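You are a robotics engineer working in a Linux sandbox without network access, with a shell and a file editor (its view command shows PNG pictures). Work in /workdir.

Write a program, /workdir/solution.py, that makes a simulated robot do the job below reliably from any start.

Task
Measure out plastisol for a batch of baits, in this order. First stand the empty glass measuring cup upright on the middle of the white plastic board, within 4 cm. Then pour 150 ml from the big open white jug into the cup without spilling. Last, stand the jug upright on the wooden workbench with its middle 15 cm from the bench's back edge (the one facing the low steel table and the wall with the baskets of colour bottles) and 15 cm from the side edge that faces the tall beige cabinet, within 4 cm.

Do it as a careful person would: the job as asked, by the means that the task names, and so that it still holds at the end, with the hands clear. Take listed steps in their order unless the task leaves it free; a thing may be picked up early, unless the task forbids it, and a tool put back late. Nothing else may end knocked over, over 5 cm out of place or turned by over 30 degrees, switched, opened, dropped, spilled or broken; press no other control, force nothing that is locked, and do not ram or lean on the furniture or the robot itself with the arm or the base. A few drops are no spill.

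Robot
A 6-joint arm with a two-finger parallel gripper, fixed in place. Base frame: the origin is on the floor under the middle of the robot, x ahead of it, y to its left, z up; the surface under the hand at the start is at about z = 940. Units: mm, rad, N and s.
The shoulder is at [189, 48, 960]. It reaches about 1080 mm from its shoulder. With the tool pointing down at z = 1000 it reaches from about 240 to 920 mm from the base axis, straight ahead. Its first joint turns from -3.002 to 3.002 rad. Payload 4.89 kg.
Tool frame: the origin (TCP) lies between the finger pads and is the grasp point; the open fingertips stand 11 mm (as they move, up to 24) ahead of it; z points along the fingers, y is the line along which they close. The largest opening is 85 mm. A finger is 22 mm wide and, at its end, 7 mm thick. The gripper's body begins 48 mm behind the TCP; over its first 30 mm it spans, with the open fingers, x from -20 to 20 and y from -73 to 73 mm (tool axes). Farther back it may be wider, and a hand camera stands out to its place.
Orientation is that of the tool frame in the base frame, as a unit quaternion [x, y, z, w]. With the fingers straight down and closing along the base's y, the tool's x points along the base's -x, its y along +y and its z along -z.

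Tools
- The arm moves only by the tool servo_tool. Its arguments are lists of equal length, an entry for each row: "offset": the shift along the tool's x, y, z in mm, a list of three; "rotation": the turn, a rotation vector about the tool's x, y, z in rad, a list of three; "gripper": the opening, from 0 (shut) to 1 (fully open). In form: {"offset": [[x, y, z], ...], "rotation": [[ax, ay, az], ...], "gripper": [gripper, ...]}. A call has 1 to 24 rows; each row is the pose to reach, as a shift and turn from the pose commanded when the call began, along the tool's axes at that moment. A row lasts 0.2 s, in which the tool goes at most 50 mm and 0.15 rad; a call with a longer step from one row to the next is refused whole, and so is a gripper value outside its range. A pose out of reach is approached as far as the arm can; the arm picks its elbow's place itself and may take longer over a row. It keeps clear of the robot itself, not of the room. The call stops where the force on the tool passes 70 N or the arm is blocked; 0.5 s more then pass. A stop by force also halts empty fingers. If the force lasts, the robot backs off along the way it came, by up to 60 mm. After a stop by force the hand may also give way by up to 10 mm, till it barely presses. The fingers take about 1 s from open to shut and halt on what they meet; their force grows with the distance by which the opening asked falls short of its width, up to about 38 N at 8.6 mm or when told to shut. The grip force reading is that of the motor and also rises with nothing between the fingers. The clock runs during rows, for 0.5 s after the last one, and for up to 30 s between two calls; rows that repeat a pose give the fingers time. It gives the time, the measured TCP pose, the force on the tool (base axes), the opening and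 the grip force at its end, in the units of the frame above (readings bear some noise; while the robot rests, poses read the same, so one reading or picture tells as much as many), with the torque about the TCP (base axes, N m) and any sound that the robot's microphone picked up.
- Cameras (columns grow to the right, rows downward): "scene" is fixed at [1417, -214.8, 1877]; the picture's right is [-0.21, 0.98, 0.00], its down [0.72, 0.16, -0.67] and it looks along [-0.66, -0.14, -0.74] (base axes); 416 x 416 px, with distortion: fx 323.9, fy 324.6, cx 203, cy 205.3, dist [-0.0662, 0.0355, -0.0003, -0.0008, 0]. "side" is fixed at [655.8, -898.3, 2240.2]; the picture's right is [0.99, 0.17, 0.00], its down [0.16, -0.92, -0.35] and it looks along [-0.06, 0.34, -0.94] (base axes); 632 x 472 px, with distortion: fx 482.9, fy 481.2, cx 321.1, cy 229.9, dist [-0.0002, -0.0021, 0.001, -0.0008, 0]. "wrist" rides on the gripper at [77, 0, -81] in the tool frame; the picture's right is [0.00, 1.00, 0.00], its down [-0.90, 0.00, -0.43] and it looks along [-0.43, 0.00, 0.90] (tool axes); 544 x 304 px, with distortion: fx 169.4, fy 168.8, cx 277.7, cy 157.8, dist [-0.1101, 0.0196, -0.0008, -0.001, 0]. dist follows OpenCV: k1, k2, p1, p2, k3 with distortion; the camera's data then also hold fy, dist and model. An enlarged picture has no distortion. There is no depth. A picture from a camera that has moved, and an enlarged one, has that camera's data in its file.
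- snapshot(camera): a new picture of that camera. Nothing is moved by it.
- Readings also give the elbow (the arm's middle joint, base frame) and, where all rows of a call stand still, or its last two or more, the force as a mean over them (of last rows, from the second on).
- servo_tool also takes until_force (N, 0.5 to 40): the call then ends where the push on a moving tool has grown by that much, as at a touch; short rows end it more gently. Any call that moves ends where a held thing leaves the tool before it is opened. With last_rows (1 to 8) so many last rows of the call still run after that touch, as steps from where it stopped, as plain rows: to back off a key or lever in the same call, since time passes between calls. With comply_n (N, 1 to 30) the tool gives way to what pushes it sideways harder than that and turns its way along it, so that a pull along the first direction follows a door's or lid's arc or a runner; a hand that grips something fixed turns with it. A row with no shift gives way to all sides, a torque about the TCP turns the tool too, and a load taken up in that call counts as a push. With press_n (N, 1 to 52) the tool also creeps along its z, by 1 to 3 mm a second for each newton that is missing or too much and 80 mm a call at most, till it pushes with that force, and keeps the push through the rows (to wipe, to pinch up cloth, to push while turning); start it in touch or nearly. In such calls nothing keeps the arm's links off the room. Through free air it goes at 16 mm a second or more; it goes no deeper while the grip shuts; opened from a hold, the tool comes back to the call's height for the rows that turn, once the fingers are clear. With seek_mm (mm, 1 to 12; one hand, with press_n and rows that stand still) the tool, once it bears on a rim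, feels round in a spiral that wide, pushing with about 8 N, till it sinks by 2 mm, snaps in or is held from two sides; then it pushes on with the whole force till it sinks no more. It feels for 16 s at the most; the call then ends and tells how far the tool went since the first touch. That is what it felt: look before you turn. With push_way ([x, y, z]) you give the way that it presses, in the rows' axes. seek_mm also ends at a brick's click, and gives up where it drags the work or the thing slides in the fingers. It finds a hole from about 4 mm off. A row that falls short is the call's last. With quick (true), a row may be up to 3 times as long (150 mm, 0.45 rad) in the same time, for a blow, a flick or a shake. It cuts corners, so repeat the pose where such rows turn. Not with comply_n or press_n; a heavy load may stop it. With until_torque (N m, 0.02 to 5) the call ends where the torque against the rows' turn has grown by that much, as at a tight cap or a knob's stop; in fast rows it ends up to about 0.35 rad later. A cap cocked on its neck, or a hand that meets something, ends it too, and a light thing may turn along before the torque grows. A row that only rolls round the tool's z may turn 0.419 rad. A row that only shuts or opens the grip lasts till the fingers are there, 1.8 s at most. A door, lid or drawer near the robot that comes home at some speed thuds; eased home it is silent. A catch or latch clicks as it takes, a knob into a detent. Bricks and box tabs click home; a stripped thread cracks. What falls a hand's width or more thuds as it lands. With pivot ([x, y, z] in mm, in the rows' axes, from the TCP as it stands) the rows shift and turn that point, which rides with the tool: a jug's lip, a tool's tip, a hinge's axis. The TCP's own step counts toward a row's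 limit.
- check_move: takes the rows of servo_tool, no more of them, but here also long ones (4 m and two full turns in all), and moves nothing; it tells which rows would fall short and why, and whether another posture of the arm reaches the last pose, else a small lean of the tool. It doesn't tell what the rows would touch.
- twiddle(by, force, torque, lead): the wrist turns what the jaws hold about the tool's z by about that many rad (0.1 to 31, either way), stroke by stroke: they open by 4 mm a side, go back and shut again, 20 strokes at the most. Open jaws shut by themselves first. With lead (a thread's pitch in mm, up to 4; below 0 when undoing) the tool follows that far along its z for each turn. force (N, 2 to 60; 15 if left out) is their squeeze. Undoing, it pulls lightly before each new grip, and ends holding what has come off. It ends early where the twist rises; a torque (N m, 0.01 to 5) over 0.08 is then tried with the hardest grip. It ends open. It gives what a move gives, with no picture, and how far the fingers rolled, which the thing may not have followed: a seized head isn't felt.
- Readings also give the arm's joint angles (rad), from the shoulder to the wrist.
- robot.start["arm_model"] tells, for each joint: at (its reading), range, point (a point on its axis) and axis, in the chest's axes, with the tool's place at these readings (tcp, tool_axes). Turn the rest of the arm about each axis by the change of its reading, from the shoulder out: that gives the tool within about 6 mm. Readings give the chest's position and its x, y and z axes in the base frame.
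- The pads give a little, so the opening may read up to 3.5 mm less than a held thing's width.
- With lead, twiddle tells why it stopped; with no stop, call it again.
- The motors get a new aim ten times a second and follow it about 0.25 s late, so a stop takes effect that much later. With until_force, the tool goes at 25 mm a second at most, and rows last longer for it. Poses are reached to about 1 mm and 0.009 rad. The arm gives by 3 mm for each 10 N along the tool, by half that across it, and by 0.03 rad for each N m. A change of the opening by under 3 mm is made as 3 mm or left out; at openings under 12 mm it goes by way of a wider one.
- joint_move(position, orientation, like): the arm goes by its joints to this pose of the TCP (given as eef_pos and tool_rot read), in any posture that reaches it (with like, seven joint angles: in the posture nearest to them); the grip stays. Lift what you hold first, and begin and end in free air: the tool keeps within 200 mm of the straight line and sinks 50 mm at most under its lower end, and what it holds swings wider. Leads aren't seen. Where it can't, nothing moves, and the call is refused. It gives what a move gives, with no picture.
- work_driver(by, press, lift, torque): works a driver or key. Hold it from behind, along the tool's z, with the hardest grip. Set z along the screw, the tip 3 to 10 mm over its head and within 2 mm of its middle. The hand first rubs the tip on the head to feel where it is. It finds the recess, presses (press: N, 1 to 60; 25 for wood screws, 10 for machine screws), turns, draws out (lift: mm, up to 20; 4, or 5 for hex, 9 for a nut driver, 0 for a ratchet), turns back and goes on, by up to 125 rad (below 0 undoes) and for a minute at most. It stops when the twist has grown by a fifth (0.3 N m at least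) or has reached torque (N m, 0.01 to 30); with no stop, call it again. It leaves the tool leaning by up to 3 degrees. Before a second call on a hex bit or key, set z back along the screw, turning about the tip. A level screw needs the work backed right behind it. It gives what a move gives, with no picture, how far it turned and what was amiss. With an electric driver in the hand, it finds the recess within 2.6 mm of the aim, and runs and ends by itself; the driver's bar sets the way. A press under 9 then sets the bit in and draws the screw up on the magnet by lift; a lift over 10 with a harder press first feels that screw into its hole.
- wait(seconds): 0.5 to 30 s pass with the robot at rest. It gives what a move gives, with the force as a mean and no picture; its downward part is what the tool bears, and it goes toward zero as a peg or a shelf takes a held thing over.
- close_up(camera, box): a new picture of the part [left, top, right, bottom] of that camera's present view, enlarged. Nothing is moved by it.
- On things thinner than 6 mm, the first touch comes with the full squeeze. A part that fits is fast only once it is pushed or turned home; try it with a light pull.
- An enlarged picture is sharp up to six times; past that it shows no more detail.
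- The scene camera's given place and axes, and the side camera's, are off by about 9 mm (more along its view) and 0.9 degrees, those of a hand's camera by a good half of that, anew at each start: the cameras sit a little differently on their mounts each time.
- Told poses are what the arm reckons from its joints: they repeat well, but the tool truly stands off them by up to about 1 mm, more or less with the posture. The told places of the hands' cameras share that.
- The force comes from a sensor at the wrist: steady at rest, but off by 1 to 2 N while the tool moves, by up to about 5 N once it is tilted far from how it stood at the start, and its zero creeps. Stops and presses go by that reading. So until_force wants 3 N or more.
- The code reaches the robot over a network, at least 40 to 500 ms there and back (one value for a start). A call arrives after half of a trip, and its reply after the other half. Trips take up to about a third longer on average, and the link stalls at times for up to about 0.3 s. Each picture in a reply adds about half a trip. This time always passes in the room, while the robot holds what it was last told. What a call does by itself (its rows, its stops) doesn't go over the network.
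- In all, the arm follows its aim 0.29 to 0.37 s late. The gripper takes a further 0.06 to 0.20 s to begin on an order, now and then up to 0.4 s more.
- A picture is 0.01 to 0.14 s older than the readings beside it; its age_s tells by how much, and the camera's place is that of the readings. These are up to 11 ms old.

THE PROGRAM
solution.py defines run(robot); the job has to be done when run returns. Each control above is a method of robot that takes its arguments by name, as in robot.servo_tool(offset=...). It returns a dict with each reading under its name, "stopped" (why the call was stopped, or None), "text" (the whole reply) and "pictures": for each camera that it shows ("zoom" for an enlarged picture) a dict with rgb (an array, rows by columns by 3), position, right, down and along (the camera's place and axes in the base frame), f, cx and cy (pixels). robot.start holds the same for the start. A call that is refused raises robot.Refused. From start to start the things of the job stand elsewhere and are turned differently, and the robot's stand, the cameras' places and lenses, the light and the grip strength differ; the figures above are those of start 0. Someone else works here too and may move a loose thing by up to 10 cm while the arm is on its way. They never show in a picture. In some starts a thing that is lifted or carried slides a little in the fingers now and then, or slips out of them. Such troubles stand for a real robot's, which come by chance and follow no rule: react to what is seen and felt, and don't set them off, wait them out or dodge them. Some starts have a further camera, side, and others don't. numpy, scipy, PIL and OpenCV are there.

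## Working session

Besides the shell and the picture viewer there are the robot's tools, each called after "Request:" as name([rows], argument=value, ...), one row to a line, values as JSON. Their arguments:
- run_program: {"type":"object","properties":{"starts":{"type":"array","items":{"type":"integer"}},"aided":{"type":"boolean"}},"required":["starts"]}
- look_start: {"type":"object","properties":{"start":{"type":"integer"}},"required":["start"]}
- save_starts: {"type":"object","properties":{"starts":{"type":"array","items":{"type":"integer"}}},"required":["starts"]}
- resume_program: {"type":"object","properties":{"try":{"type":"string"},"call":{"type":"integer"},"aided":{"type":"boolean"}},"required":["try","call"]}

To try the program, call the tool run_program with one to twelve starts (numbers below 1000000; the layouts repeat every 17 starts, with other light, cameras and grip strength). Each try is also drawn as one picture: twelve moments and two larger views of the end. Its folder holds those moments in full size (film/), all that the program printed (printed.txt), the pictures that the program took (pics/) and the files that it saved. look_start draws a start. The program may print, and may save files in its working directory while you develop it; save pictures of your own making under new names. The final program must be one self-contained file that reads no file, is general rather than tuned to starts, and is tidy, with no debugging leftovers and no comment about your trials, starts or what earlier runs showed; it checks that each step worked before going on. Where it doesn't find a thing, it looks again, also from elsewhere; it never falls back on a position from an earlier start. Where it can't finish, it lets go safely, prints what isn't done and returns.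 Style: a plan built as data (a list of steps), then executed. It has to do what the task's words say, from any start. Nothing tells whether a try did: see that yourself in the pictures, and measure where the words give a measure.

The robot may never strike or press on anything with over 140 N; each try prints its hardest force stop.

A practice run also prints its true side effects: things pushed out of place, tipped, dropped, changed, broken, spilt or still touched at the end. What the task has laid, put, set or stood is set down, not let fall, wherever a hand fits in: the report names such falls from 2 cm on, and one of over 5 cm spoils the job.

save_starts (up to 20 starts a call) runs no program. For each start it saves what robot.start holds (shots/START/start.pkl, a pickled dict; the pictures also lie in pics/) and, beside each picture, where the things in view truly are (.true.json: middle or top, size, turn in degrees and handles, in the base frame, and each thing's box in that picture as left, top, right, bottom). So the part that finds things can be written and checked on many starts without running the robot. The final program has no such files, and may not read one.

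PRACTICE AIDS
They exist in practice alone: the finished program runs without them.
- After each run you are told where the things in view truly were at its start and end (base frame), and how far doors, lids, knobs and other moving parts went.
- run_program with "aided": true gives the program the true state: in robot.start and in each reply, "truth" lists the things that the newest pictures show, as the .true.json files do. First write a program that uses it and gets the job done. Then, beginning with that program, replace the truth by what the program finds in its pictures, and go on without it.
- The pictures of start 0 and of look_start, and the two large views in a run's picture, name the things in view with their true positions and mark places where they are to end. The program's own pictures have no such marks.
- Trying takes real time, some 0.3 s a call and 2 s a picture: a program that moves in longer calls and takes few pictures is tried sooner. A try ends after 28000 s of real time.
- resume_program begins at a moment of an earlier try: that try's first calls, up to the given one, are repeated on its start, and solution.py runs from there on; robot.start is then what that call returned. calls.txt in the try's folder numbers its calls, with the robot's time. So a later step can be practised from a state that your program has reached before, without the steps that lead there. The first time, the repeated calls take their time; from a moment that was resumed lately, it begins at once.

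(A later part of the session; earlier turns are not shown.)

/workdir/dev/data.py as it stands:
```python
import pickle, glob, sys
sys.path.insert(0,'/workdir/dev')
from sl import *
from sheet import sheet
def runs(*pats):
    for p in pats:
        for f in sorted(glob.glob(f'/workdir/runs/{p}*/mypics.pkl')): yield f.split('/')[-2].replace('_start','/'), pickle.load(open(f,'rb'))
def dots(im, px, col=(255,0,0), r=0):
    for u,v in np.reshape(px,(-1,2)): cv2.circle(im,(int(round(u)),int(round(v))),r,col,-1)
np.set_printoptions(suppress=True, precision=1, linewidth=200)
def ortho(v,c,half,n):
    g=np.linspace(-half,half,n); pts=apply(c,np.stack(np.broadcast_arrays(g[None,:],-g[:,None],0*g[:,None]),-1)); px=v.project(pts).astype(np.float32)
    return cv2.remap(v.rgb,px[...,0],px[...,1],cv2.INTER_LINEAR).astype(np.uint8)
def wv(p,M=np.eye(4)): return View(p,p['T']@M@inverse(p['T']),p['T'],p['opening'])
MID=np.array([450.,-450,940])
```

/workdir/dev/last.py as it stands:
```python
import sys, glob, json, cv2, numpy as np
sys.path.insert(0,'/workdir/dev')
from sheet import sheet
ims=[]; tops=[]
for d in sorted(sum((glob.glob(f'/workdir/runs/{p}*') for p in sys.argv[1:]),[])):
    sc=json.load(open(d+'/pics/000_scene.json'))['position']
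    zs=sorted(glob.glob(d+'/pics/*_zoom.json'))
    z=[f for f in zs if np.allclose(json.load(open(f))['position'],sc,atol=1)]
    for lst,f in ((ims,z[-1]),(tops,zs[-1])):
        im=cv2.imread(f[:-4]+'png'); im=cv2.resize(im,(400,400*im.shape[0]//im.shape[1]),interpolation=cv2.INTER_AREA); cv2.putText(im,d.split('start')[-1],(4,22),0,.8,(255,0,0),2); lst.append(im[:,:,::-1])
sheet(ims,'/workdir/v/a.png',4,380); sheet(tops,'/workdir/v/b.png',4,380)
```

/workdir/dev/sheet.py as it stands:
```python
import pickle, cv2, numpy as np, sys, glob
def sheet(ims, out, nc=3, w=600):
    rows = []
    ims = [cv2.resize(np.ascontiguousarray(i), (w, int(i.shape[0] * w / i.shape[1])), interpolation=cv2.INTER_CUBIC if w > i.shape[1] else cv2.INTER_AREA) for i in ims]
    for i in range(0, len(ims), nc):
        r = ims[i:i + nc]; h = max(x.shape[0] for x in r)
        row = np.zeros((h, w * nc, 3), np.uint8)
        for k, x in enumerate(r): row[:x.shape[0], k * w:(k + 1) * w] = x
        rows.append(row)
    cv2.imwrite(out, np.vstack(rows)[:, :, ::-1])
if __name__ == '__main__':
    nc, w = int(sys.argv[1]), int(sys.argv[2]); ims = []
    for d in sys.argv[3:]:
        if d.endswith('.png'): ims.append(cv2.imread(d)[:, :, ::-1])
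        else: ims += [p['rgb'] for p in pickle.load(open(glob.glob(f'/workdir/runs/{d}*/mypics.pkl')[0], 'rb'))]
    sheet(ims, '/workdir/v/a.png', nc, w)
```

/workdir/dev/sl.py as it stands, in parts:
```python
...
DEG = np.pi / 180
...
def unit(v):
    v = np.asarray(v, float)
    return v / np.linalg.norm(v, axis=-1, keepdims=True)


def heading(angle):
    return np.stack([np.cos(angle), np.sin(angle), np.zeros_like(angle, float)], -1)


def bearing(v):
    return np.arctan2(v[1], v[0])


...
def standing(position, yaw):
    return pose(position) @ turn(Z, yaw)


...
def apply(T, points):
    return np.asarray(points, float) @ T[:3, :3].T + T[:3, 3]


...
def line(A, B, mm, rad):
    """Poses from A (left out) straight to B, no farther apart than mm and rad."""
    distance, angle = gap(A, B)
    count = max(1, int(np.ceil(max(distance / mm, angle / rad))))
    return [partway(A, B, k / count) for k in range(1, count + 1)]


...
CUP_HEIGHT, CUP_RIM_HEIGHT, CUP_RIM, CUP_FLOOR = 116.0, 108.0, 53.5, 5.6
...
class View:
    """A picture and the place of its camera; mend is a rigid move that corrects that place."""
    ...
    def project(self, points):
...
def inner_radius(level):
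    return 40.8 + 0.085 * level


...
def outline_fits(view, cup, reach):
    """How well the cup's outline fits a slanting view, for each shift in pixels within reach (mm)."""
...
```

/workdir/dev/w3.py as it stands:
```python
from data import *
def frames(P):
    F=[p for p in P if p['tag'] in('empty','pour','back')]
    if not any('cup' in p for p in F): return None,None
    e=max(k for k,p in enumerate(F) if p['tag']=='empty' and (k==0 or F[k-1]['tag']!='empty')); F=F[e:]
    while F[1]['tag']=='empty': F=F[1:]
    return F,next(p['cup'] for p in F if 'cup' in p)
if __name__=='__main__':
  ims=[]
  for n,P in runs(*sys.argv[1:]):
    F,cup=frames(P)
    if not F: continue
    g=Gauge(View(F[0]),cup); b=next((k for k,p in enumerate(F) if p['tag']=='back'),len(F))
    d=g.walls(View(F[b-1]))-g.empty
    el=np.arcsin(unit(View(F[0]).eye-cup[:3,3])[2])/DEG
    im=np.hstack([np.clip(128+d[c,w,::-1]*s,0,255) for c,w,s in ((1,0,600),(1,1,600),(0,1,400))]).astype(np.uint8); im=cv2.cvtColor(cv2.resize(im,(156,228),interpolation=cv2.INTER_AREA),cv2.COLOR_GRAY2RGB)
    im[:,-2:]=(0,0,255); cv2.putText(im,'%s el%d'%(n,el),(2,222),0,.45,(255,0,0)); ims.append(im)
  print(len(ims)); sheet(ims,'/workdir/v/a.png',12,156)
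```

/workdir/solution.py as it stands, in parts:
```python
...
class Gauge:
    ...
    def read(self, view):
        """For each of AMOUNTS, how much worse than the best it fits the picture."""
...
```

View /workdir/v/m2.png

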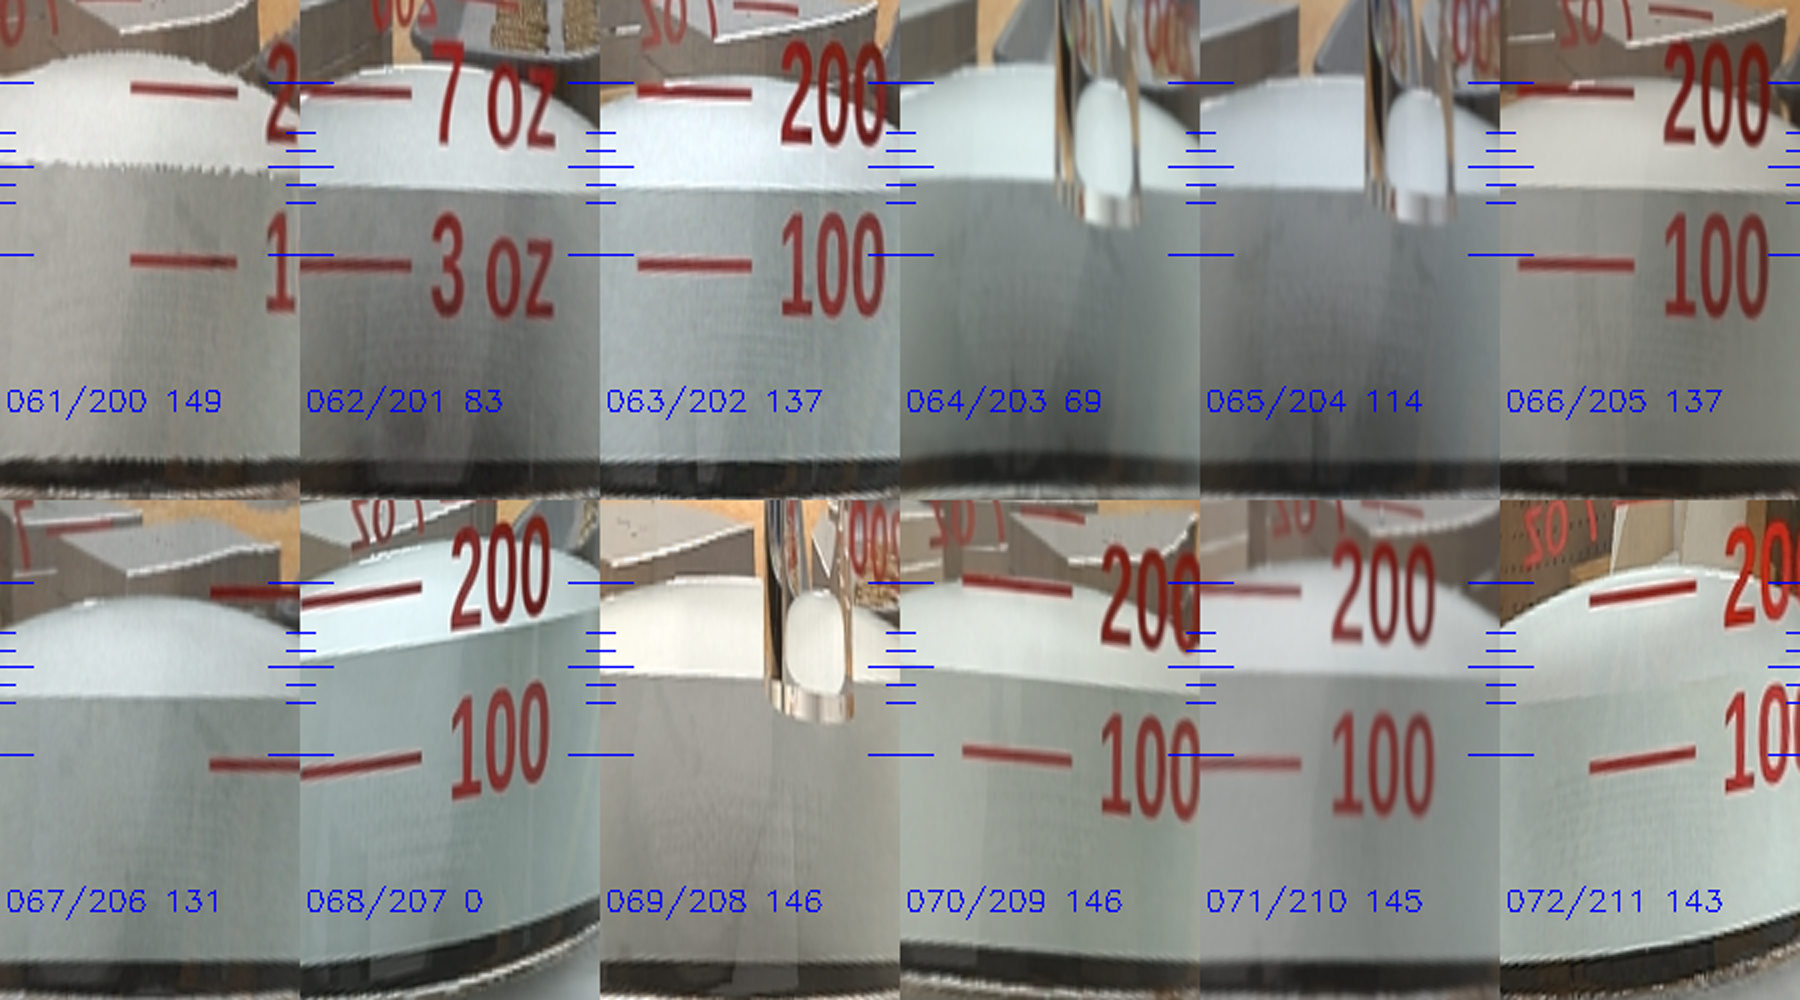

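```bash
cd /workdir; ls -ld --time-style=full-iso runs/05[3-9]* runs/06* runs/07* | awk '{print $7,$9}' | cut -c1-8,19- | tr '\n' ' '; echo; cat dev/w9.py; cat dev/true.json; for s in 203 209; do cat runs/059_start$s/calls.txt | sed -n 40,80p | tr '\n' ';'; echo; done
```

```text
21:36:37 runs/053_start100 21:40:26 runs/053_start101 21:34:55 runs/053_start102 21:47:54 runs/053_start104 21:36:33 runs/053_start109 21:36:37 runs/053_start115 21:36:11 runs/053_start121 21:35:34 runs/053_start122 21:33:19 runs/053_start124 21:34:03 runs/053_start137 21:32:13 runs/053_start140 21:33:13 runs/053_start153 22:03:29 runs/054_start101 22:10:24 runs/055_start104 22:15:43 runs/056_start101 22:20:24 runs/057_start104 22:25:54 runs/058_start101 22:54:43 runs/059_start200 22:53:13 runs/059_start201 22:52:24 runs/059_start202 22:54:26 runs/059_start203 22:53:14 runs/059_start204 22:52:37 runs/059_start205 22:54:46 runs/059_start206 22:52:49 runs/059_start207 22:55:35 runs/059_start208 22:54:52 runs/059_start209 22:52:10 runs/059_start210 22:50:47 runs/059_start211 23:14:26 runs/060_start200 23:16:34 runs/061_start200 23:34:19 runs/062_start201 23:48:18 runs/063_start202 00:07:38 runs/064_start203 00:23:42 runs/065_start204 00:39:51 runs/066_start205 00:59:06 runs/067_start206 01:14:58 runs/068_start207 01:36:30 runs/069_start208 01:55:09 runs/070_start209 02:11:34 runs/071_start210 02:25:55 runs/072_start211 
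from data import *
from w3 import frames
import json; T=json.load(open('true.json'))
for n,P in runs(*sys.argv[1:]):
    F,cup=frames(P)
    if not F: continue
    g=Gauge(View(F[0]),cup,0); t=time.process_time(); R=[g.read(View(p)) for p in F[1:][-9:]]; t=(time.process_time()-t)/len(R)
    print(n,' '.join('%.0f'%max(0,g.AMOUNTS[r.argmin()]) for r in R),'w%.1f'%((R[-1]<.25).sum()*.25),T.get(n,''),end=' | ')
print(t)
{"052/122": 6, "052/128": 156, "052/133": 140, "052/140": 3, "052/141": 130, "052/153": 201, "052/158": 146, "052/170": 157, "052/21": 162, "052/42": 137, "053/100": 143, "053/102": 148, "053/109": 145, "053/115": 143, "053/121": 140, "053/122": 162, "053/124": 154, "053/137": 147, "053/140": 135, "053/153": 143}40 63.0 s joint_move;41 64.5 s joint_move;42 65.6 s wait;43 65.7 s snapshot;44 69.1 s servo_tool;45 71.4 s servo_tool;46 73.6 s servo_tool;47 74.7 s wait;48 78.0 s servo_tool;49 79.1 s wait;50 81.2 s servo_tool;51 83.6 s servo_tool;52 85.0 s joint_move;53 85.1 s snapshot;54 85.2 s close_up;55 87.3 s servo_tool;56 88.5 s joint_move;57 89.6 s wait;58 89.7 s snapshot;59 92.9 s servo_tool;60 94.6 s servo_tool;61 96.1 s servo_tool;62 97.3 s wait;63 99.4 s servo_tool;64 102.0 s servo_tool;65 103.7 s servo_tool;66 105.5 s servo_tool;67 106.7 s joint_move;68 106.8 s snapshot;69 107.0 s close_up;70 109.0 s servo_tool;71 110.9 s joint_move;72 112.7 s joint_move;73 114.6 s joint_move;74 116.5 s joint_move;75 117.6 s wait;76 117.7 s snapshot;77 122.7 s servo_tool;78 124.2 s servo_tool;79 125.7 s servo_tool;80 128.0 s servo_tool;
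40 70.7 s joint_move;41 72.7 s joint_move;42 74.6 s joint_move;43 75.8 s wait;44 76.1 s snapshot;45 79.6 s servo_tool;46 81.5 s servo_tool;47 83.2 s servo_tool;48 84.3 s wait;49 88.8 s servo_tool;50 90.0 s wait;51 92.2 s servo_tool;52 94.7 s servo_tool;53 95.9 s joint_move;54 96.2 s snapshot;55 96.5 s close_up;56 98.9 s servo_tool;57 100.8 s joint_move;58 102.6 s joint_move;59 104.5 s joint_move;60 106.5 s joint_move;61 107.7 s wait;62 107.9 s snapshot;63 112.9 s servo_tool;64 114.7 s servo_tool;65 116.6 s servo_tool;66 119.0 s servo_tool;67 120.6 s servo_tool;68 121.8 s wait;69 122.0 s snapshot;70 125.2 s servo_tool;71 125.4 s snapshot;72 129.4 s servo_tool;73 129.6 s snapshot;74 130.1 s close_up;75 133.1 s servo_tool;76 134.3 s wait;77 135.5 s wait;78 135.7 s close_up;79 137.6 s servo_tool;80 137.9 s close_up;
```

```bash
cd /workdir/dev && python w9.py 052 053 | tr '|' '\n' | awk '{print $1, $(NF-2), $(NF-1), $NF}'; cd ..; sed -n 38,50p runs/059_start203/calls.txt | tr '\n' ';'; ls runs/059_start203/film runs/059_start209/film | tr '\n' ' '
```

```text
052/105 143 145 w3.0
052/122 0 w12.0 6
052/128 146 w4.2 156
052/133 145 w3.2 140
052/140 0 w12.0 3
052/141 132 w3.0 130
052/153 212 w3.0 201
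052/158 145 w2.8 146
052/170 142 w2.8 157
052/21 155 w3.0 162
052/42 142 w3.2 137
053/100 146 w2.5 143
053/102 142 w3.0 148
053/109 142 w2.8 145
053/115 146 w2.5 143
053/121 143 w2.0 140
053/122 142 w3.5 162
053/124 149 w5.5 154
053/137 151 w3.0 147
053/140 136 w3.0 135
053/153 145 w2.5 143
38 59.0 s close_up;39 61.5 s servo_tool;40 63.0 s joint_move;41 64.5 s joint_move;42 65.6 s wait;43 65.7 s snapshot;44 69.1 s servo_tool;45 71.4 s servo_tool;46 73.6 s servo_tool;47 74.7 s wait;48 78.0 s servo_tool;49 79.1 s wait;50 81.2 s servo_tool;runs/059_start203/film: 00_0s.png 01_12s.png 02_28s.png 03_46s.png 04_64s.png 05_78s.png 06_95s.png 07_109s.png 08_130s.png 09_145s.png 10_172s.png 11_186s.png  runs/059_start209/film: 00_0s.png 01_19s.png 02_31s.png 03_47s.png 04_65s.png 05_76s.png 06_95s.png 07_106s.png 08_125s.png 09_149s.png 10_169s.png 11_193s.png awk: cmd. line:1: (FILENAME=- FNR=22) fatal: attempt to access field -1
```

Request:
run_program(starts=[212,213,214,215,216,217,218,219,220,221,222,223])

```text
start 212: the program ran to its end; ended at 160 s after 116 calls; force stops 0; side effects: none; picture: runs/073_start212/film.png
truly, at the start (base frame, mm): measuring cup middle [370.0, -500.0, 998.0], turned 0.0 degrees; white board top [780.0, -372.0, 950.0], turned 0.0 degrees; plastisol jug middle [474.0, -336.0, 1084.0], turned 12.0 degrees; workbench top top [770.0, -630.0, 940.0], turned 0.0 degrees
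truly, at the end (base frame, mm): measuring cup middle [792.0, -368.0, 1009.0], turned -133.0 degrees; white board top [780.0, -372.0, 950.0], turned 0.0 degrees; plastisol jug middle [433.0, -408.0, 1084.0], turned -165.0 degrees; workbench top top [770.0, -630.0, 940.0], turned 0.0 degrees
Done: about 148 ml poured; the cup stands 7 mm and the jug 4 mm from their places.

start 213: the program ran to its end; ended at 161 s after 118 calls; force stops 0; side effects: none; picture: runs/073_start213/film.png
truly, at the start (base frame, mm): measuring cup middle [270.0, -450.0, 998.0], turned 0.0 degrees; white board top [680.0, -322.0, 950.0], turned 0.0 degrees; plastisol jug middle [370.0, -281.0, 1084.0], turned 165.0 degrees; workbench top top [670.0, -580.0, 940.0], turned 0.0 degrees; black stonefly middle [289.0, -656.0, 947.0], turned 50.0 degrees; black stonefly middle [301.0, -695.0, 947.0], turned 55.0 degrees
truly, at the end (base frame, mm): measuring cup middle [682.0, -315.0, 1009.0], turned -95.0 degrees; white board top [680.0, -322.0, 950.0], turned 0.0 degrees; plastisol jug middle [331.0, -356.0, 1084.0], turned -135.0 degrees; workbench top top [670.0, -580.0, 940.0], turned 0.0 degrees; plastic board middle [680.0, -322.0, 945.0], turned 0.0 degrees
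Done: about 151 ml poured; the cup stands 7 mm and the jug 5 mm from their places.

start 214: the program ran to its end; ended at 199 s after 129 calls; force stops 0; side effects: none; picture: runs/073_start214/film.png
truly, at the start (base frame, mm): measuring cup middle [370.0, -500.0, 998.0], turned 0.0 degrees; white board top [780.0, -372.0, 950.0], turned 0.0 degrees; plastisol jug middle [461.0, -325.0, 1084.0], turned 4.0 degrees; workbench top top [770.0, -630.0, 940.0], turned 0.0 degrees
truly, at the end (base frame, mm): measuring cup middle [773.0, -369.0, 1009.0], turned -47.0 degrees; white board top [780.0, -372.0, 950.0], turned 0.0 degrees; plastisol jug middle [436.0, -404.0, 1084.0], turned -165.0 degrees; workbench top top [770.0, -630.0, 940.0], turned 0.0 degrees
Could not stand the cup on the middle of the board: the cup has been moved.
Done: about 144 ml poured; the cup stands 6 mm and the jug 2 mm from their places.

start 215: the program ran to its end; ended at 259 s after 176 calls; force stops 0; side effects: jug tipped; spilled 11 ml or g; jug was dropped, not set down; something was spilt; picture: runs/073_start215/film.png
truly, at the start (base frame, mm): measuring cup middle [320.0, -500.0, 998.0], turned 0.0 degrees; white board top [730.0, -372.0, 950.0], turned 0.0 degrees; plastisol jug middle [381.0, -339.0, 1084.0], turned -82.0 degrees; workbench top top [720.0, -630.0, 940.0], turned 0.0 degrees
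truly, at the end (base frame, mm): measuring cup middle [734.0, -365.0, 1009.0], turned -82.0 degrees; white board top [730.0, -372.0, 950.0], turned 0.0 degrees; plastisol jug middle [429.0, -363.0, 1019.0], turned -68.0 degrees; workbench top top [720.0, -630.0, 940.0], turned 0.0 degrees
Could not bring the jug over the cup: stopped in row 8: the held thing left the tool; the commanded pose is now the measured one.
Could not let go: a pose was out of reach.
Could not let go: a pose was out of reach.
Could not let go: a pose was out of reach.
Could not bring the jug over the cup: the jug is not where it was.
Could not find the bench, the board, the cup and the jug: the jug is not to be seen.
Could not find the bench, the board, the cup and the jug: the jug is not to be seen.
Could not find the bench, the board, the cup and the jug: the jug is not to be seen.
Could not find the bench, the board, the cup and the jug: the jug is not to be seen.
Could not find the bench, the board, the cup and the jug: the jug is not to be seen.
Not done: find the bench, the board, the cup and the jug; bring the jug over the cup; pour 150 ml into the cup; stand the jug 15 cm from the bench's back and side edges; check both places and take the hand away. The cup holds about 0 ml.

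start 216: the program ran to its end; ended at 189 s after 130 calls; force stops 0; side effects: none; picture: runs/073_start216/film.png
truly, at the start (base frame, mm): measuring cup middle [270.0, -450.0, 998.0], turned 0.0 degrees; white board top [680.0, -322.0, 950.0], turned 0.0 degrees; plastisol jug middle [369.0, -292.0, 1084.0], turned -2.0 degrees; workbench top top [670.0, -580.0, 940.0], turned 0.0 degrees; brown stonefly middle [342.0, -650.0, 947.0], turned 170.0 degrees; brown stonefly middle [384.0, -658.0, 947.0], turned 150.0 degrees; jug cap middle [380.0, -831.0, 1012.0], turned 0.0 degrees; tub lid middle [403.0, -821.0, 999.0], turned 0.0 degrees
truly, at the end (base frame, mm): measuring cup middle [685.0, -315.0, 1009.0], turned -108.0 degrees; white board top [680.0, -322.0, 950.0], turned 0.0 degrees; plastisol jug middle [332.0, -356.0, 1084.0], turned -135.0 degrees; workbench top top [670.0, -580.0, 940.0], turned 0.0 degrees; plastic board middle [680.0, -322.0, 945.0], turned 0.0 degrees
Could not stand the cup on the middle of the board: the cup has been moved.
Done: about 149 ml poured; the cup stands 5 mm and the jug 3 mm from their places.

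start 217: the program ran to its end; ended at 207 s after 131 calls; force stops 0; side effects: none; picture: runs/073_start217/film.png
truly, at the start (base frame, mm): measuring cup middle [320.0, -450.0, 998.0], turned 0.0 degrees; white board top [730.0, -322.0, 950.0], turned 0.0 degrees; plastisol jug middle [395.0, -292.0, 1084.0], turned -98.0 degrees; workbench top top [720.0, -580.0, 940.0], turned 0.0 degrees; black stonefly middle [339.0, -656.0, 947.0], turned 50.0 degrees; brown stonefly middle [392.0, -650.0, 947.0], turned 170.0 degrees
truly, at the end (base frame, mm): measuring cup middle [738.0, -320.0, 1009.0], turned -141.0 degrees; white board top [730.0, -322.0, 950.0], turned 0.0 degrees; plastisol jug middle [385.0, -352.0, 1084.0], turned -150.0 degrees; workbench top top [720.0, -580.0, 940.0], turned 0.0 degrees
Could not stand the cup on the middle of the board: the cup has been moved.
Done: about 146 ml poured; the cup stands 7 mm and the jug 3 mm from their places.

start 218: the program ran to its end; ended at 168 s after 119 calls; force stops 0; side effects: none; picture: runs/073_start218/film.png
truly, at the start (base frame, mm): measuring cup middle [270.0, -500.0, 998.0], turned 0.0 degrees; white board top [680.0, -372.0, 950.0], turned 0.0 degrees; plastisol jug middle [261.0, -323.0, 1084.0], turned -10.0 degrees; workbench top top [670.0, -630.0, 940.0], turned 0.0 degrees; black stonefly middle [289.0, -706.0, 947.0], turned 50.0 degrees; brown stonefly middle [342.0, -700.0, 947.0], turned 170.0 degrees; black stonefly middle [301.0, -745.0, 947.0], turned 55.0 degrees
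truly, at the end (base frame, mm): measuring cup middle [672.0, -367.0, 1009.0], turned -12.0 degrees; white board top [680.0, -372.0, 950.0], turned 0.0 degrees; plastisol jug middle [334.0, -402.0, 1084.0], turned -150.0 degrees; workbench top top [670.0, -630.0, 940.0], turned 0.0 degrees; plastic board middle [680.0, -372.0, 945.0], turned 0.0 degrees
Done: about 146 ml poured; the cup stands 3 mm and the jug 2 mm from their places.

start 219: the program ran to its end; ended at 209 s after 124 calls; force stops 0; side effects: none; picture: runs/073_start219/film.png
truly, at the start (base frame, mm): measuring cup middle [370.0, -500.0, 998.0], turned 0.0 degrees; white board top [780.0, -372.0, 950.0], turned 0.0 degrees; plastisol jug middle [424.0, -345.0, 1084.0], turned 83.0 degrees; workbench top top [770.0, -630.0, 940.0], turned 0.0 degrees
truly, at the end (base frame, mm): measuring cup middle [788.0, -369.0, 1009.0], turned -115.0 degrees; white board top [780.0, -372.0, 950.0], turned 0.0 degrees; plastisol jug middle [434.0, -405.0, 1084.0], turned -165.0 degrees; workbench top top [770.0, -630.0, 940.0], turned 0.0 degrees
Could not stand the cup on the middle of the board: the fingers missed the cup.
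Done: about 147 ml poured; the cup stands 10 mm and the jug 0 mm from their places.

start 220: the program ran to its end; ended at 181 s after 130 calls; force stops 0; side effects: none; picture: runs/073_start220/film.png
truly, at the start (base frame, mm): measuring cup middle [296.0, -515.0, 998.0], turned 0.0 degrees; white board top [730.0, -372.0, 950.0], turned 0.0 degrees; plastisol jug middle [388.0, -343.0, 1084.0], turned -94.0 degrees; workbench top top [720.0, -630.0, 940.0], turned 0.0 degrees
truly, at the end (base frame, mm): measuring cup middle [739.0, -368.0, 1009.0], turned -135.0 degrees; white board top [730.0, -372.0, 950.0], turned 0.0 degrees; plastisol jug middle [383.0, -406.0, 1084.0], turned -164.0 degrees; workbench top top [720.0, -630.0, 940.0], turned 0.0 degrees
Done: about 149 ml poured; the cup stands 5 mm and the jug 2 mm from their places.

start 221: the program ran to its end; ended at 163 s after 113 calls; force stops 0; side effects: none; picture: runs/073_start221/film.png
truly, at the start (base frame, mm): measuring cup middle [270.0, -500.0, 998.0], turned 0.0 degrees; white board top [680.0, -372.0, 950.0], turned 0.0 degrees; plastisol jug middle [261.0, -314.0, 1084.0], turned 4.0 degrees; workbench top top [670.0, -630.0, 940.0], turned 0.0 degrees; brown stonefly middle [342.0, -700.0, 947.0], turned 170.0 degrees; brown stonefly middle [384.0, -708.0, 947.0], turned 150.0 degrees
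truly, at the end (base frame, mm): measuring cup middle [683.0, -360.0, 1009.0], turned -49.0 degrees; white board top [680.0, -372.0, 950.0], turned 0.0 degrees; plastisol jug middle [329.0, -404.0, 1084.0], turned -151.0 degrees; workbench top top [670.0, -630.0, 940.0], turned 0.0 degrees; plastic board middle [680.0, -372.0, 945.0], turned 0.0 degrees
Done: about 145 ml poured; the cup stands 10 mm and the jug 4 mm from their places.

start 222: the program ran to its end; ended at 179 s after 122 calls; force stops 0; side effects: none; picture: runs/073_start222/film.png
truly, at the start (base frame, mm): measuring cup middle [320.0, -500.0, 998.0], turned 0.0 degrees; white board top [730.0, -372.0, 950.0], turned 0.0 degrees; plastisol jug middle [400.0, -326.0, 1084.0], turned -15.0 degrees; workbench top top [720.0, -630.0, 940.0], turned 0.0 degrees
truly, at the end (base frame, mm): measuring cup middle [728.0, -365.0, 1009.0], turned -94.0 degrees; white board top [730.0, -372.0, 950.0], turned 0.0 degrees; plastisol jug middle [381.0, -404.0, 1084.0], turned -165.0 degrees; workbench top top [720.0, -630.0, 940.0], turned 0.0 degrees
Done: about 147 ml poured; the cup stands 6 mm and the jug 3 mm from their places.

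start 223: the program ran to its end; ended at 216 s after 110 calls; force stops 0; side effects: none; picture: runs/073_start223/film.png
truly, at the start (base frame, mm): measuring cup middle [370.0, -500.0, 998.0], turned 0.0 degrees; white board top [780.0, -372.0, 950.0], turned 0.0 degrees; plastisol jug middle [387.0, -324.0, 1084.0], turned 7.0 degrees; workbench top top [770.0, -630.0, 940.0], turned 0.0 degrees
truly, at the end (base frame, mm): measuring cup middle [790.0, -371.0, 1009.0], turned -161.0 degrees; white board top [780.0, -372.0, 950.0], turned 0.0 degrees; plastisol jug middle [439.0, -406.0, 1084.0], turned -165.0 degrees; workbench top top [770.0, -630.0, 940.0], turned 0.0 degrees
Done: about 150 ml poured; the cup stands 5 mm and the jug 3 mm from their places.
```

View /workdir/runs/073_start215/film.png

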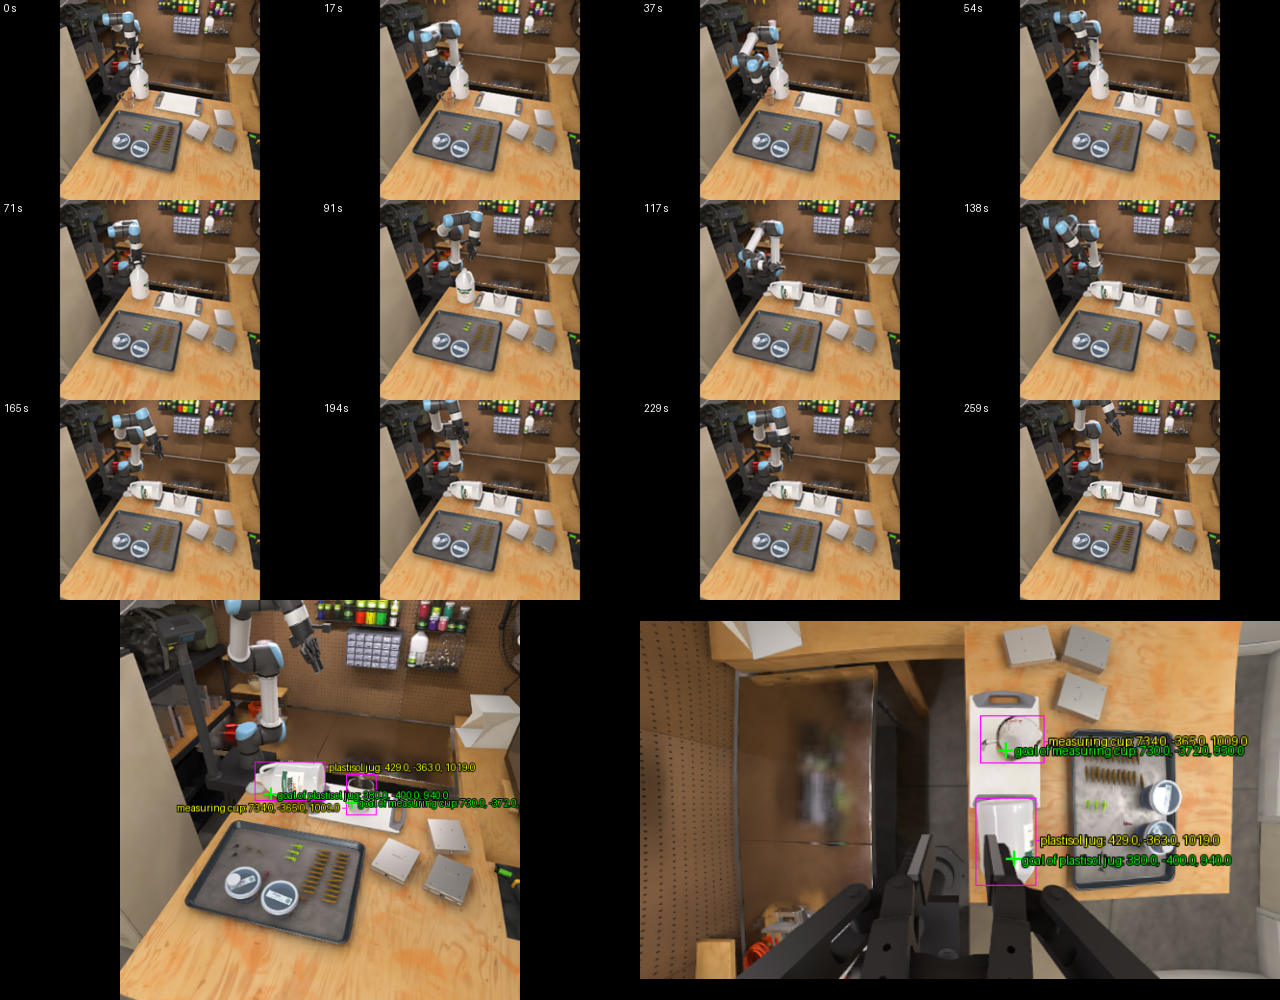

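```bash
cd /workdir; sed -n 30,100p runs/073_start215/calls.txt | tr '\n' ';'; echo; ls runs/073_start215/pics | grep png | tr '\n' ' '; python dev/last.py 073
```

```text
30 51.1 s joint_move;31 51.3 s snapshot;32 51.7 s close_up;33 52.0 s close_up;34 53.9 s joint_move;35 54.4 s snapshot;36 54.6 s close_up;37 57.3 s servo_tool;38 59.3 s joint_move;39 61.1 s joint_move;40 63.0 s joint_move;41 64.9 s joint_move;42 66.8 s joint_move;43 68.0 s wait;44 68.1 s snapshot;45 71.4 s servo_tool;46 73.7 s servo_tool;47 75.2 s servo_tool;48 76.4 s wait;49 81.1 s servo_tool;50 84.0 s servo_tool;51 85.5 s servo_tool;52 87.3 s servo_tool;53 88.6 s joint_move;54 88.7 s snapshot;55 89.0 s close_up;56 91.1 s servo_tool;57 93.0 s joint_move;58 94.9 s joint_move;59 96.8 s joint_move;60 98.7 s joint_move;61 99.8 s wait;62 100.0 s snapshot;63 104.8 s servo_tool;64 106.3 s servo_tool;65 108.1 s servo_tool;66 110.5 s servo_tool;67 112.0 s servo_tool;68 113.2 s wait;69 113.3 s snapshot;70 115.8 s servo_tool;71 116.9 s wait;72 118.5 s servo_tool;73 119.4 s servo_tool;74 120.3 s servo_tool;75 121.5 s wait;76 122.7 s servo_tool;77 123.6 s servo_tool;78 124.5 s servo_tool;79 125.7 s wait;80 126.8 s servo_tool;81 127.8 s servo_tool;82 128.7 s servo_tool;83 130.3 s joint_move;84 131.8 s joint_move;85 133.5 s joint_move;86 135.1 s joint_move;87 135.2 s snapshot;88 135.5 s close_up;89 136.7 s joint_move;90 136.8 s snapshot;91 137.1 s close_up;92 138.5 s joint_move;93 138.6 s snapshot;94 138.9 s close_up;95 140.6 s joint_move;96 140.7 s snapshot;97 140.9 s close_up;98 142.3 s wait;99 143.5 s servo_tool;100 145.8 s servo_tool;
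000_scene.png 000_side.png 000_wrist.png 003_wrist.png 008_wrist.png 012_wrist.png 014_wrist.png 016_zoom.png 024_wrist.png 039_wrist.png 040_zoom.png 041_zoom.png 044_wrist.png 045_zoom.png 055_wrist.png 068_wrist.png 069_zoom.png 078_wrist.png 087_wrist.png 108_wrist.png 109_zoom.png 111_wrist.png 112_zoom.png 115_wrist.png 116_zoom.png 118_wrist.png 119_zoom.png 128_wrist.png 133_wrist.png 136_wrist.png 146_wrist.png 150_wrist.png 154_wrist.png 164_wrist.png 169_wrist.png 172_wrist.png 181_wrist.png 185_wrist.png 189_wrist.png 198_wrist.png 202_wrist.png 205_wrist.png 
```

View /workdir/v/a.png

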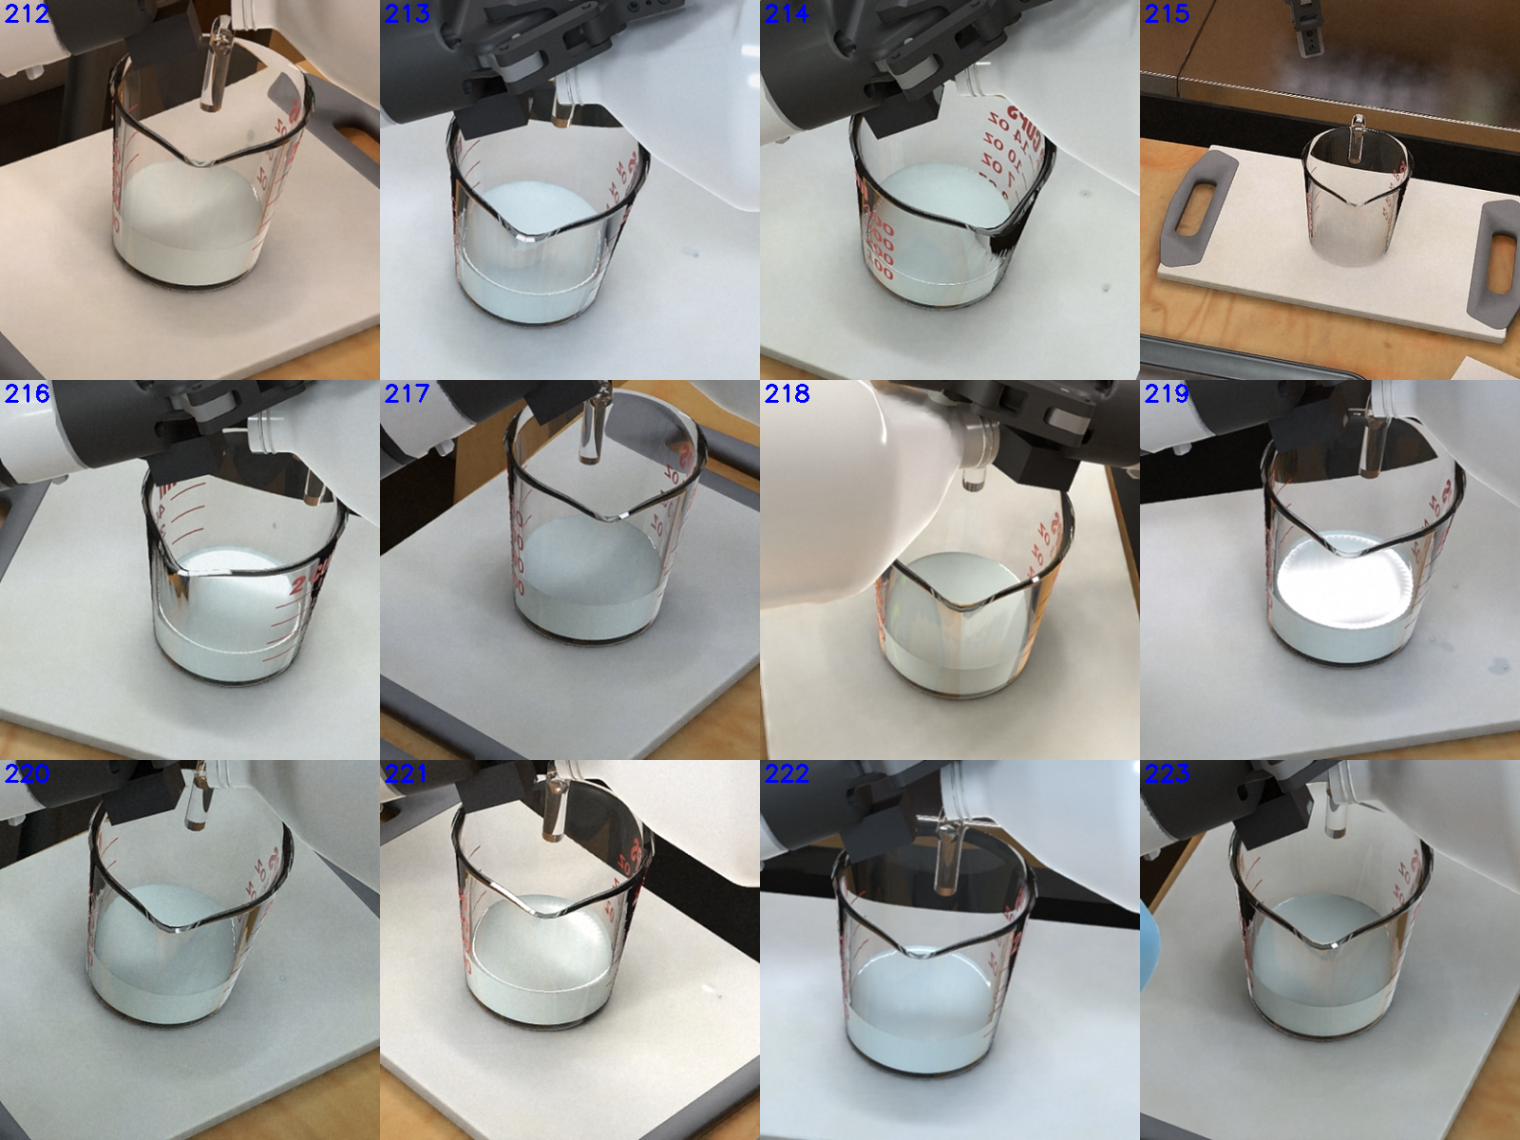

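```bash
cd /workdir; python - <<'E'
import ast,re,numpy as np
s=open('solution.py').read(); t=ast.parse(s)
names=set()
for n in ast.walk(t):
    if isinstance(n,(ast.FunctionDef,ast.ClassDef)): names.add(n.name)
    elif isinstance(n,ast.Name) and isinstance(n.ctx,ast.Store): names.add(n.id)
    elif isinstance(n,ast.alias): names.add(n.asname or n.name)
    elif isinstance(n,ast.Attribute) and isinstance(n.ctx,ast.Store): names.add(n.attr)
print('used once:',[n for n in names if len(re.findall(r'\b'+n+r'\b',s))<2])
print('file/truth use:',re.findall(r'\bopen\(|truth|pickle|imwrite',s))
# true end places: cup, board, jug, bench top
R={200:(736,-318,730,-322,376,-358,720,-580),201:(671,-369,680,-372,333,-405,670,-630),202:(787,-369,780,-372,432,-408,770,-630),203:(724,-365,730,-372,382,-404,720,-630),204:(680,-363,680,-372,330,-402,670,-630),205:(739,-368,730,-372,382,-405,720,-630),206:(779,-365,780,-372,432,-403,770,-630),207:(788,-419,780,-422,432,-456,770,-680),208:(780,-364,780,-372,433,-405,770,-630),209:(734,-416,730,-422,382,-452,720,-680),210:(737,-367,730,-372,386,-406,720,-630),211:(660,-313,680,-322,334,-356,670,-580),
212:(792,-368,780,-372,433,-408,770,-630),213:(682,-315,680,-322,331,-356,670,-580),214:(773,-369,780,-372,436,-404,770,-630),216:(685,-315,680,-322,332,-356,670,-580),217:(738,-320,730,-322,385,-352,720,-580),218:(672,-367,680,-372,334,-402,670,-630),219:(788,-369,780,-372,434,-405,770,-630),220:(739,-368,730,-372,383,-406,720,-630),221:(683,-360,680,-372,329,-404,670,-630),222:(728,-365,730,-372,381,-404,720,-630),223:(790,-371,780,-372,439,-406,770,-630)}
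A=np.array(list(R.values()),float)
print('cup miss',np.linalg.norm(A[:,:2]-A[:,2:4],axis=1).round()); print('jug miss',np.linalg.norm(A[:,4:6]-A[:,6:8]-[-340,230],axis=1).round())
E
cmp solution.py runs/073_start223/solution.py && echo same; cat runs/073_start212/pics/$(ls runs/073_start212/pics | grep zoom.json | tail -4 | head -1)
```

```text
used once: []
file/truth use: []
cup miss [ 7.  9.  8.  9.  9. 10.  7.  9.  8.  7.  9. 22. 13.  7.  8.  9.  8.  9.
  9. 10. 12.  7. 10.]
jug miss [ 9.  6.  8.  4.  2.  5.  4.  6.  6.  3.  8.  7.  9.  6.  7.  6.  5.  4.
  6.  7.  4.  4. 11.]
same
{"position": [56.2, -1167.6, 1768.9], "right": [0.867, -0.4983, 0.0], "down": [-0.3633, -0.632, -0.6846], "along": [0.3411, 0.5935, -0.7289], "f": 2407.1, "cx": -236.5, "cy": 653.2, "age_s": 0.034}
```

```bash
cd /workdir/dev && cat > near.py <<'E'
from data import *
import json
C={200:(736,-318,-108),201:(671,-369,6),202:(787,-369,-133),203:(724,-365,-73),204:(680,-363,-72),205:(739,-368,-137),206:(779,-365,-90),207:(788,-419,-148),208:(780,-364,-63),209:(734,-416,-118),210:(737,-367,-136),211:(660,-313,-11),
212:(792,-368,-133),213:(682,-315,-95),214:(773,-369,-47),216:(685,-315,-108),217:(738,-320,-141),218:(672,-367,-12),219:(788,-369,-115),220:(739,-368,-135),221:(683,-360,-49),222:(728,-365,-94),223:(790,-371,-161)}
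ims=[]
for s,(x,y,a) in C.items():
    d=glob.glob(f'/workdir/runs/0{59 if s<212 else 73}_start{s}')[0]; sc=json.load(open(d+'/pics/000_scene.json'))['position']
    f=[f for f in sorted(glob.glob(d+'/pics/*_zoom.json')) if np.allclose(json.load(open(f))['position'],sc,atol=1)][-1]
    v=View(dict(json.load(open(f)),rgb=cv2.imread(f[:-4]+'png')[:,:,::-1])); cup=standing(np.r_[x,y,951]+19*heading(a*DEG),a*DEG)
    fits=outline_fits(v,cup,45); off=np.array(np.unravel_index(np.argmax(fits),fits.shape))[::-1]-len(fits)//2
    floor=apply(cup,CUP_FLOOR*Z); an=bearing(v.eye-floor)+np.linspace(-25,25,120)*DEG
    def un(LV):
        l=LV[:,None,None]; px=(v.project(floor+inner_radius(l)*heading(an)+l*Z)+off).astype(np.float32); return cv2.remap(v.rgb,px[...,0],px[...,1],cv2.INTER_CUBIC)
    LV=np.arange(-8,8,.1); g=ndimage.gaussian_filter1d(un(LV).mean((1,2)),3,order=1); b=LV[g.argmax()]
    LV=np.arange(-4,38,.1); im=un(LV+b); L=np.log(im+12); g=np.abs(ndimage.gaussian_filter1d(np.median(L.mean(-1),1),4,order=1)); g[(LV<17)|(LV>33)]=0
    top=LV[g.argmax()]; el=np.arcsin(unit(v.eye-floor)[2])/DEG; print(s,'el %.0f h %.1f'%(el,top),end=' | ')
    m=np.median(im[100:330],(0,1)); im=np.ascontiguousarray(np.clip(140+(im-m)*4,0,255).astype(np.uint8)[::-1])
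    for h in range(0,36,1): r=len(LV)-1-np.argmin(abs(LV-h)); cv2.line(im,(0,r),(14 if h%5==0 else 5,r),(0,0,255))
    cv2.putText(im,'%d %.1f'%(s,top),(18,350),0,.55,(255,0,0),2); ims.append(im)
sheet(ims,'/workdir/v/n.png',12,120)
E
python near.py
```

```text
200 el 52 h 29.2 | 201 el 53 h 26.8 | 202 el 37 h 26.8 | 203 el 36 h 27.1 | 204 el 55 h 27.2 | 205 el 37 h 27.0 | 206 el 48 h 27.0 | 207 el 47 h 30.2 | 208 el 43 h 29.3 | 209 el 39 h 27.3 | 210 el 50 h 28.3 | 211 el 52 h 27.4 | 212 el 37 h 27.3 | 213 el 50 h 29.4 | 214 el 55 h 25.0 | 216 el 47 h 28.5 | 217 el 38 h 27.3 | 218 el 50 h 26.1 | 219 el 43 h 29.6 | 220 el 47 h 27.6 | 221 el 42 h 26.8 | 222 el 39 h 25.9 | 223 el 49 h 28.8 | /workdir/dev/near.py:15: RuntimeWarning: invalid value encountered in log
  LV=np.arange(-4,38,.1); im=un(LV+b); L=np.log(im+12); g=np.abs(ndimage.gaussian_filter1d(np.median(L.mean(-1),1),4,order=1)); g[(LV<17)|(LV>33)]=0
```

View /workdir/v/n.png

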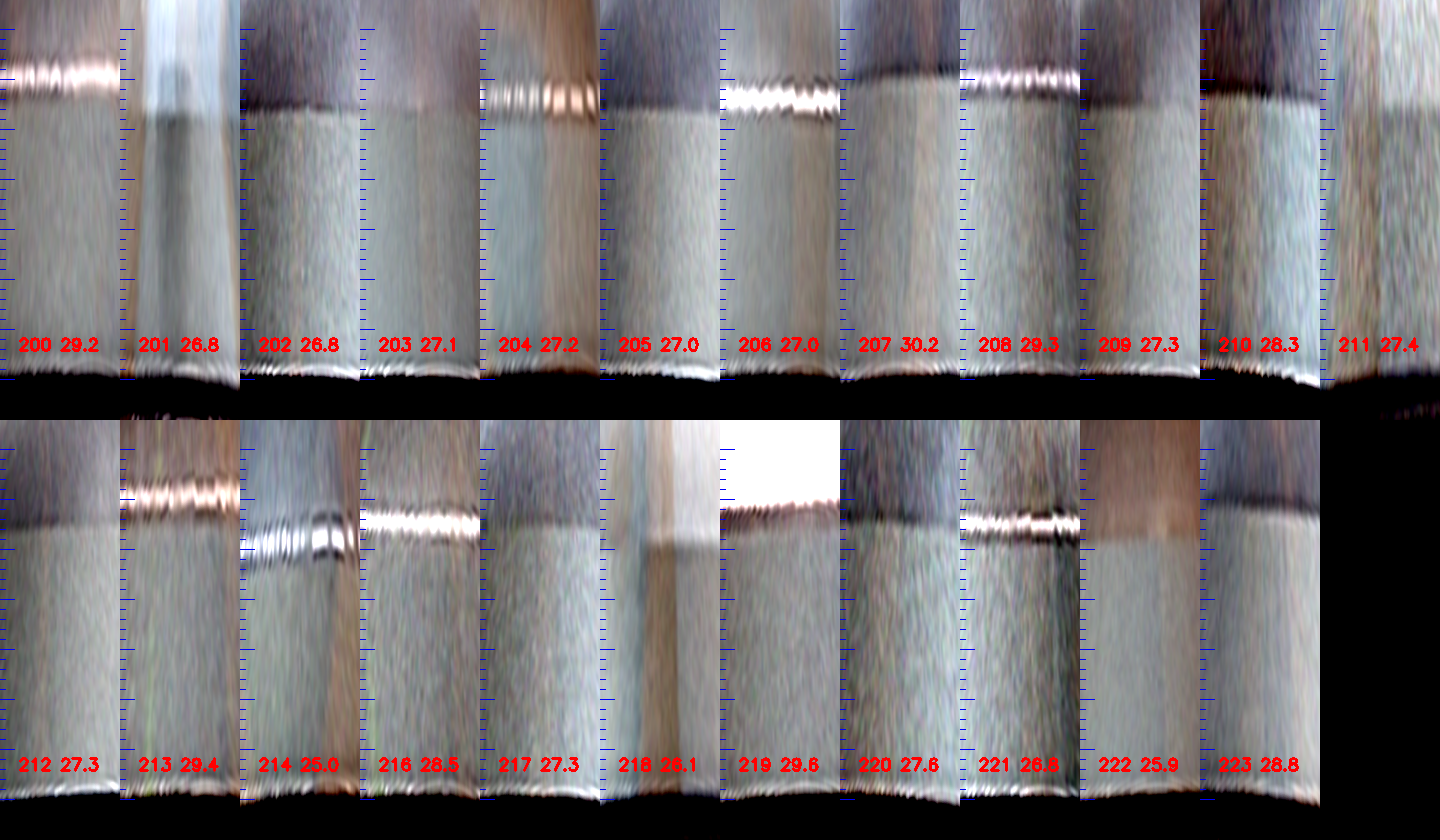

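```bash
python - <<'E'
import numpy as np
h=np.array([29.2,26.8,26.8,27.1,27.2,27.0,27.0,30.2,29.3,27.3,28.3,27.4]); t=np.array([154,147,144,149,145,144,139,167,151,146,152,143])-3
k=5.8; c=(t-k*h).mean(); print('rms',(t-k*h-c).std().round(1))
print((k*np.array([27.3,29.4,25.0,28.5,27.3,26.1,29.6,27.6,26.8,25.9,28.8])+c).round())
E
```

```text
rms 3.4
[143. 155. 129. 149. 143. 136. 156. 144. 140. 134. 151.]
```

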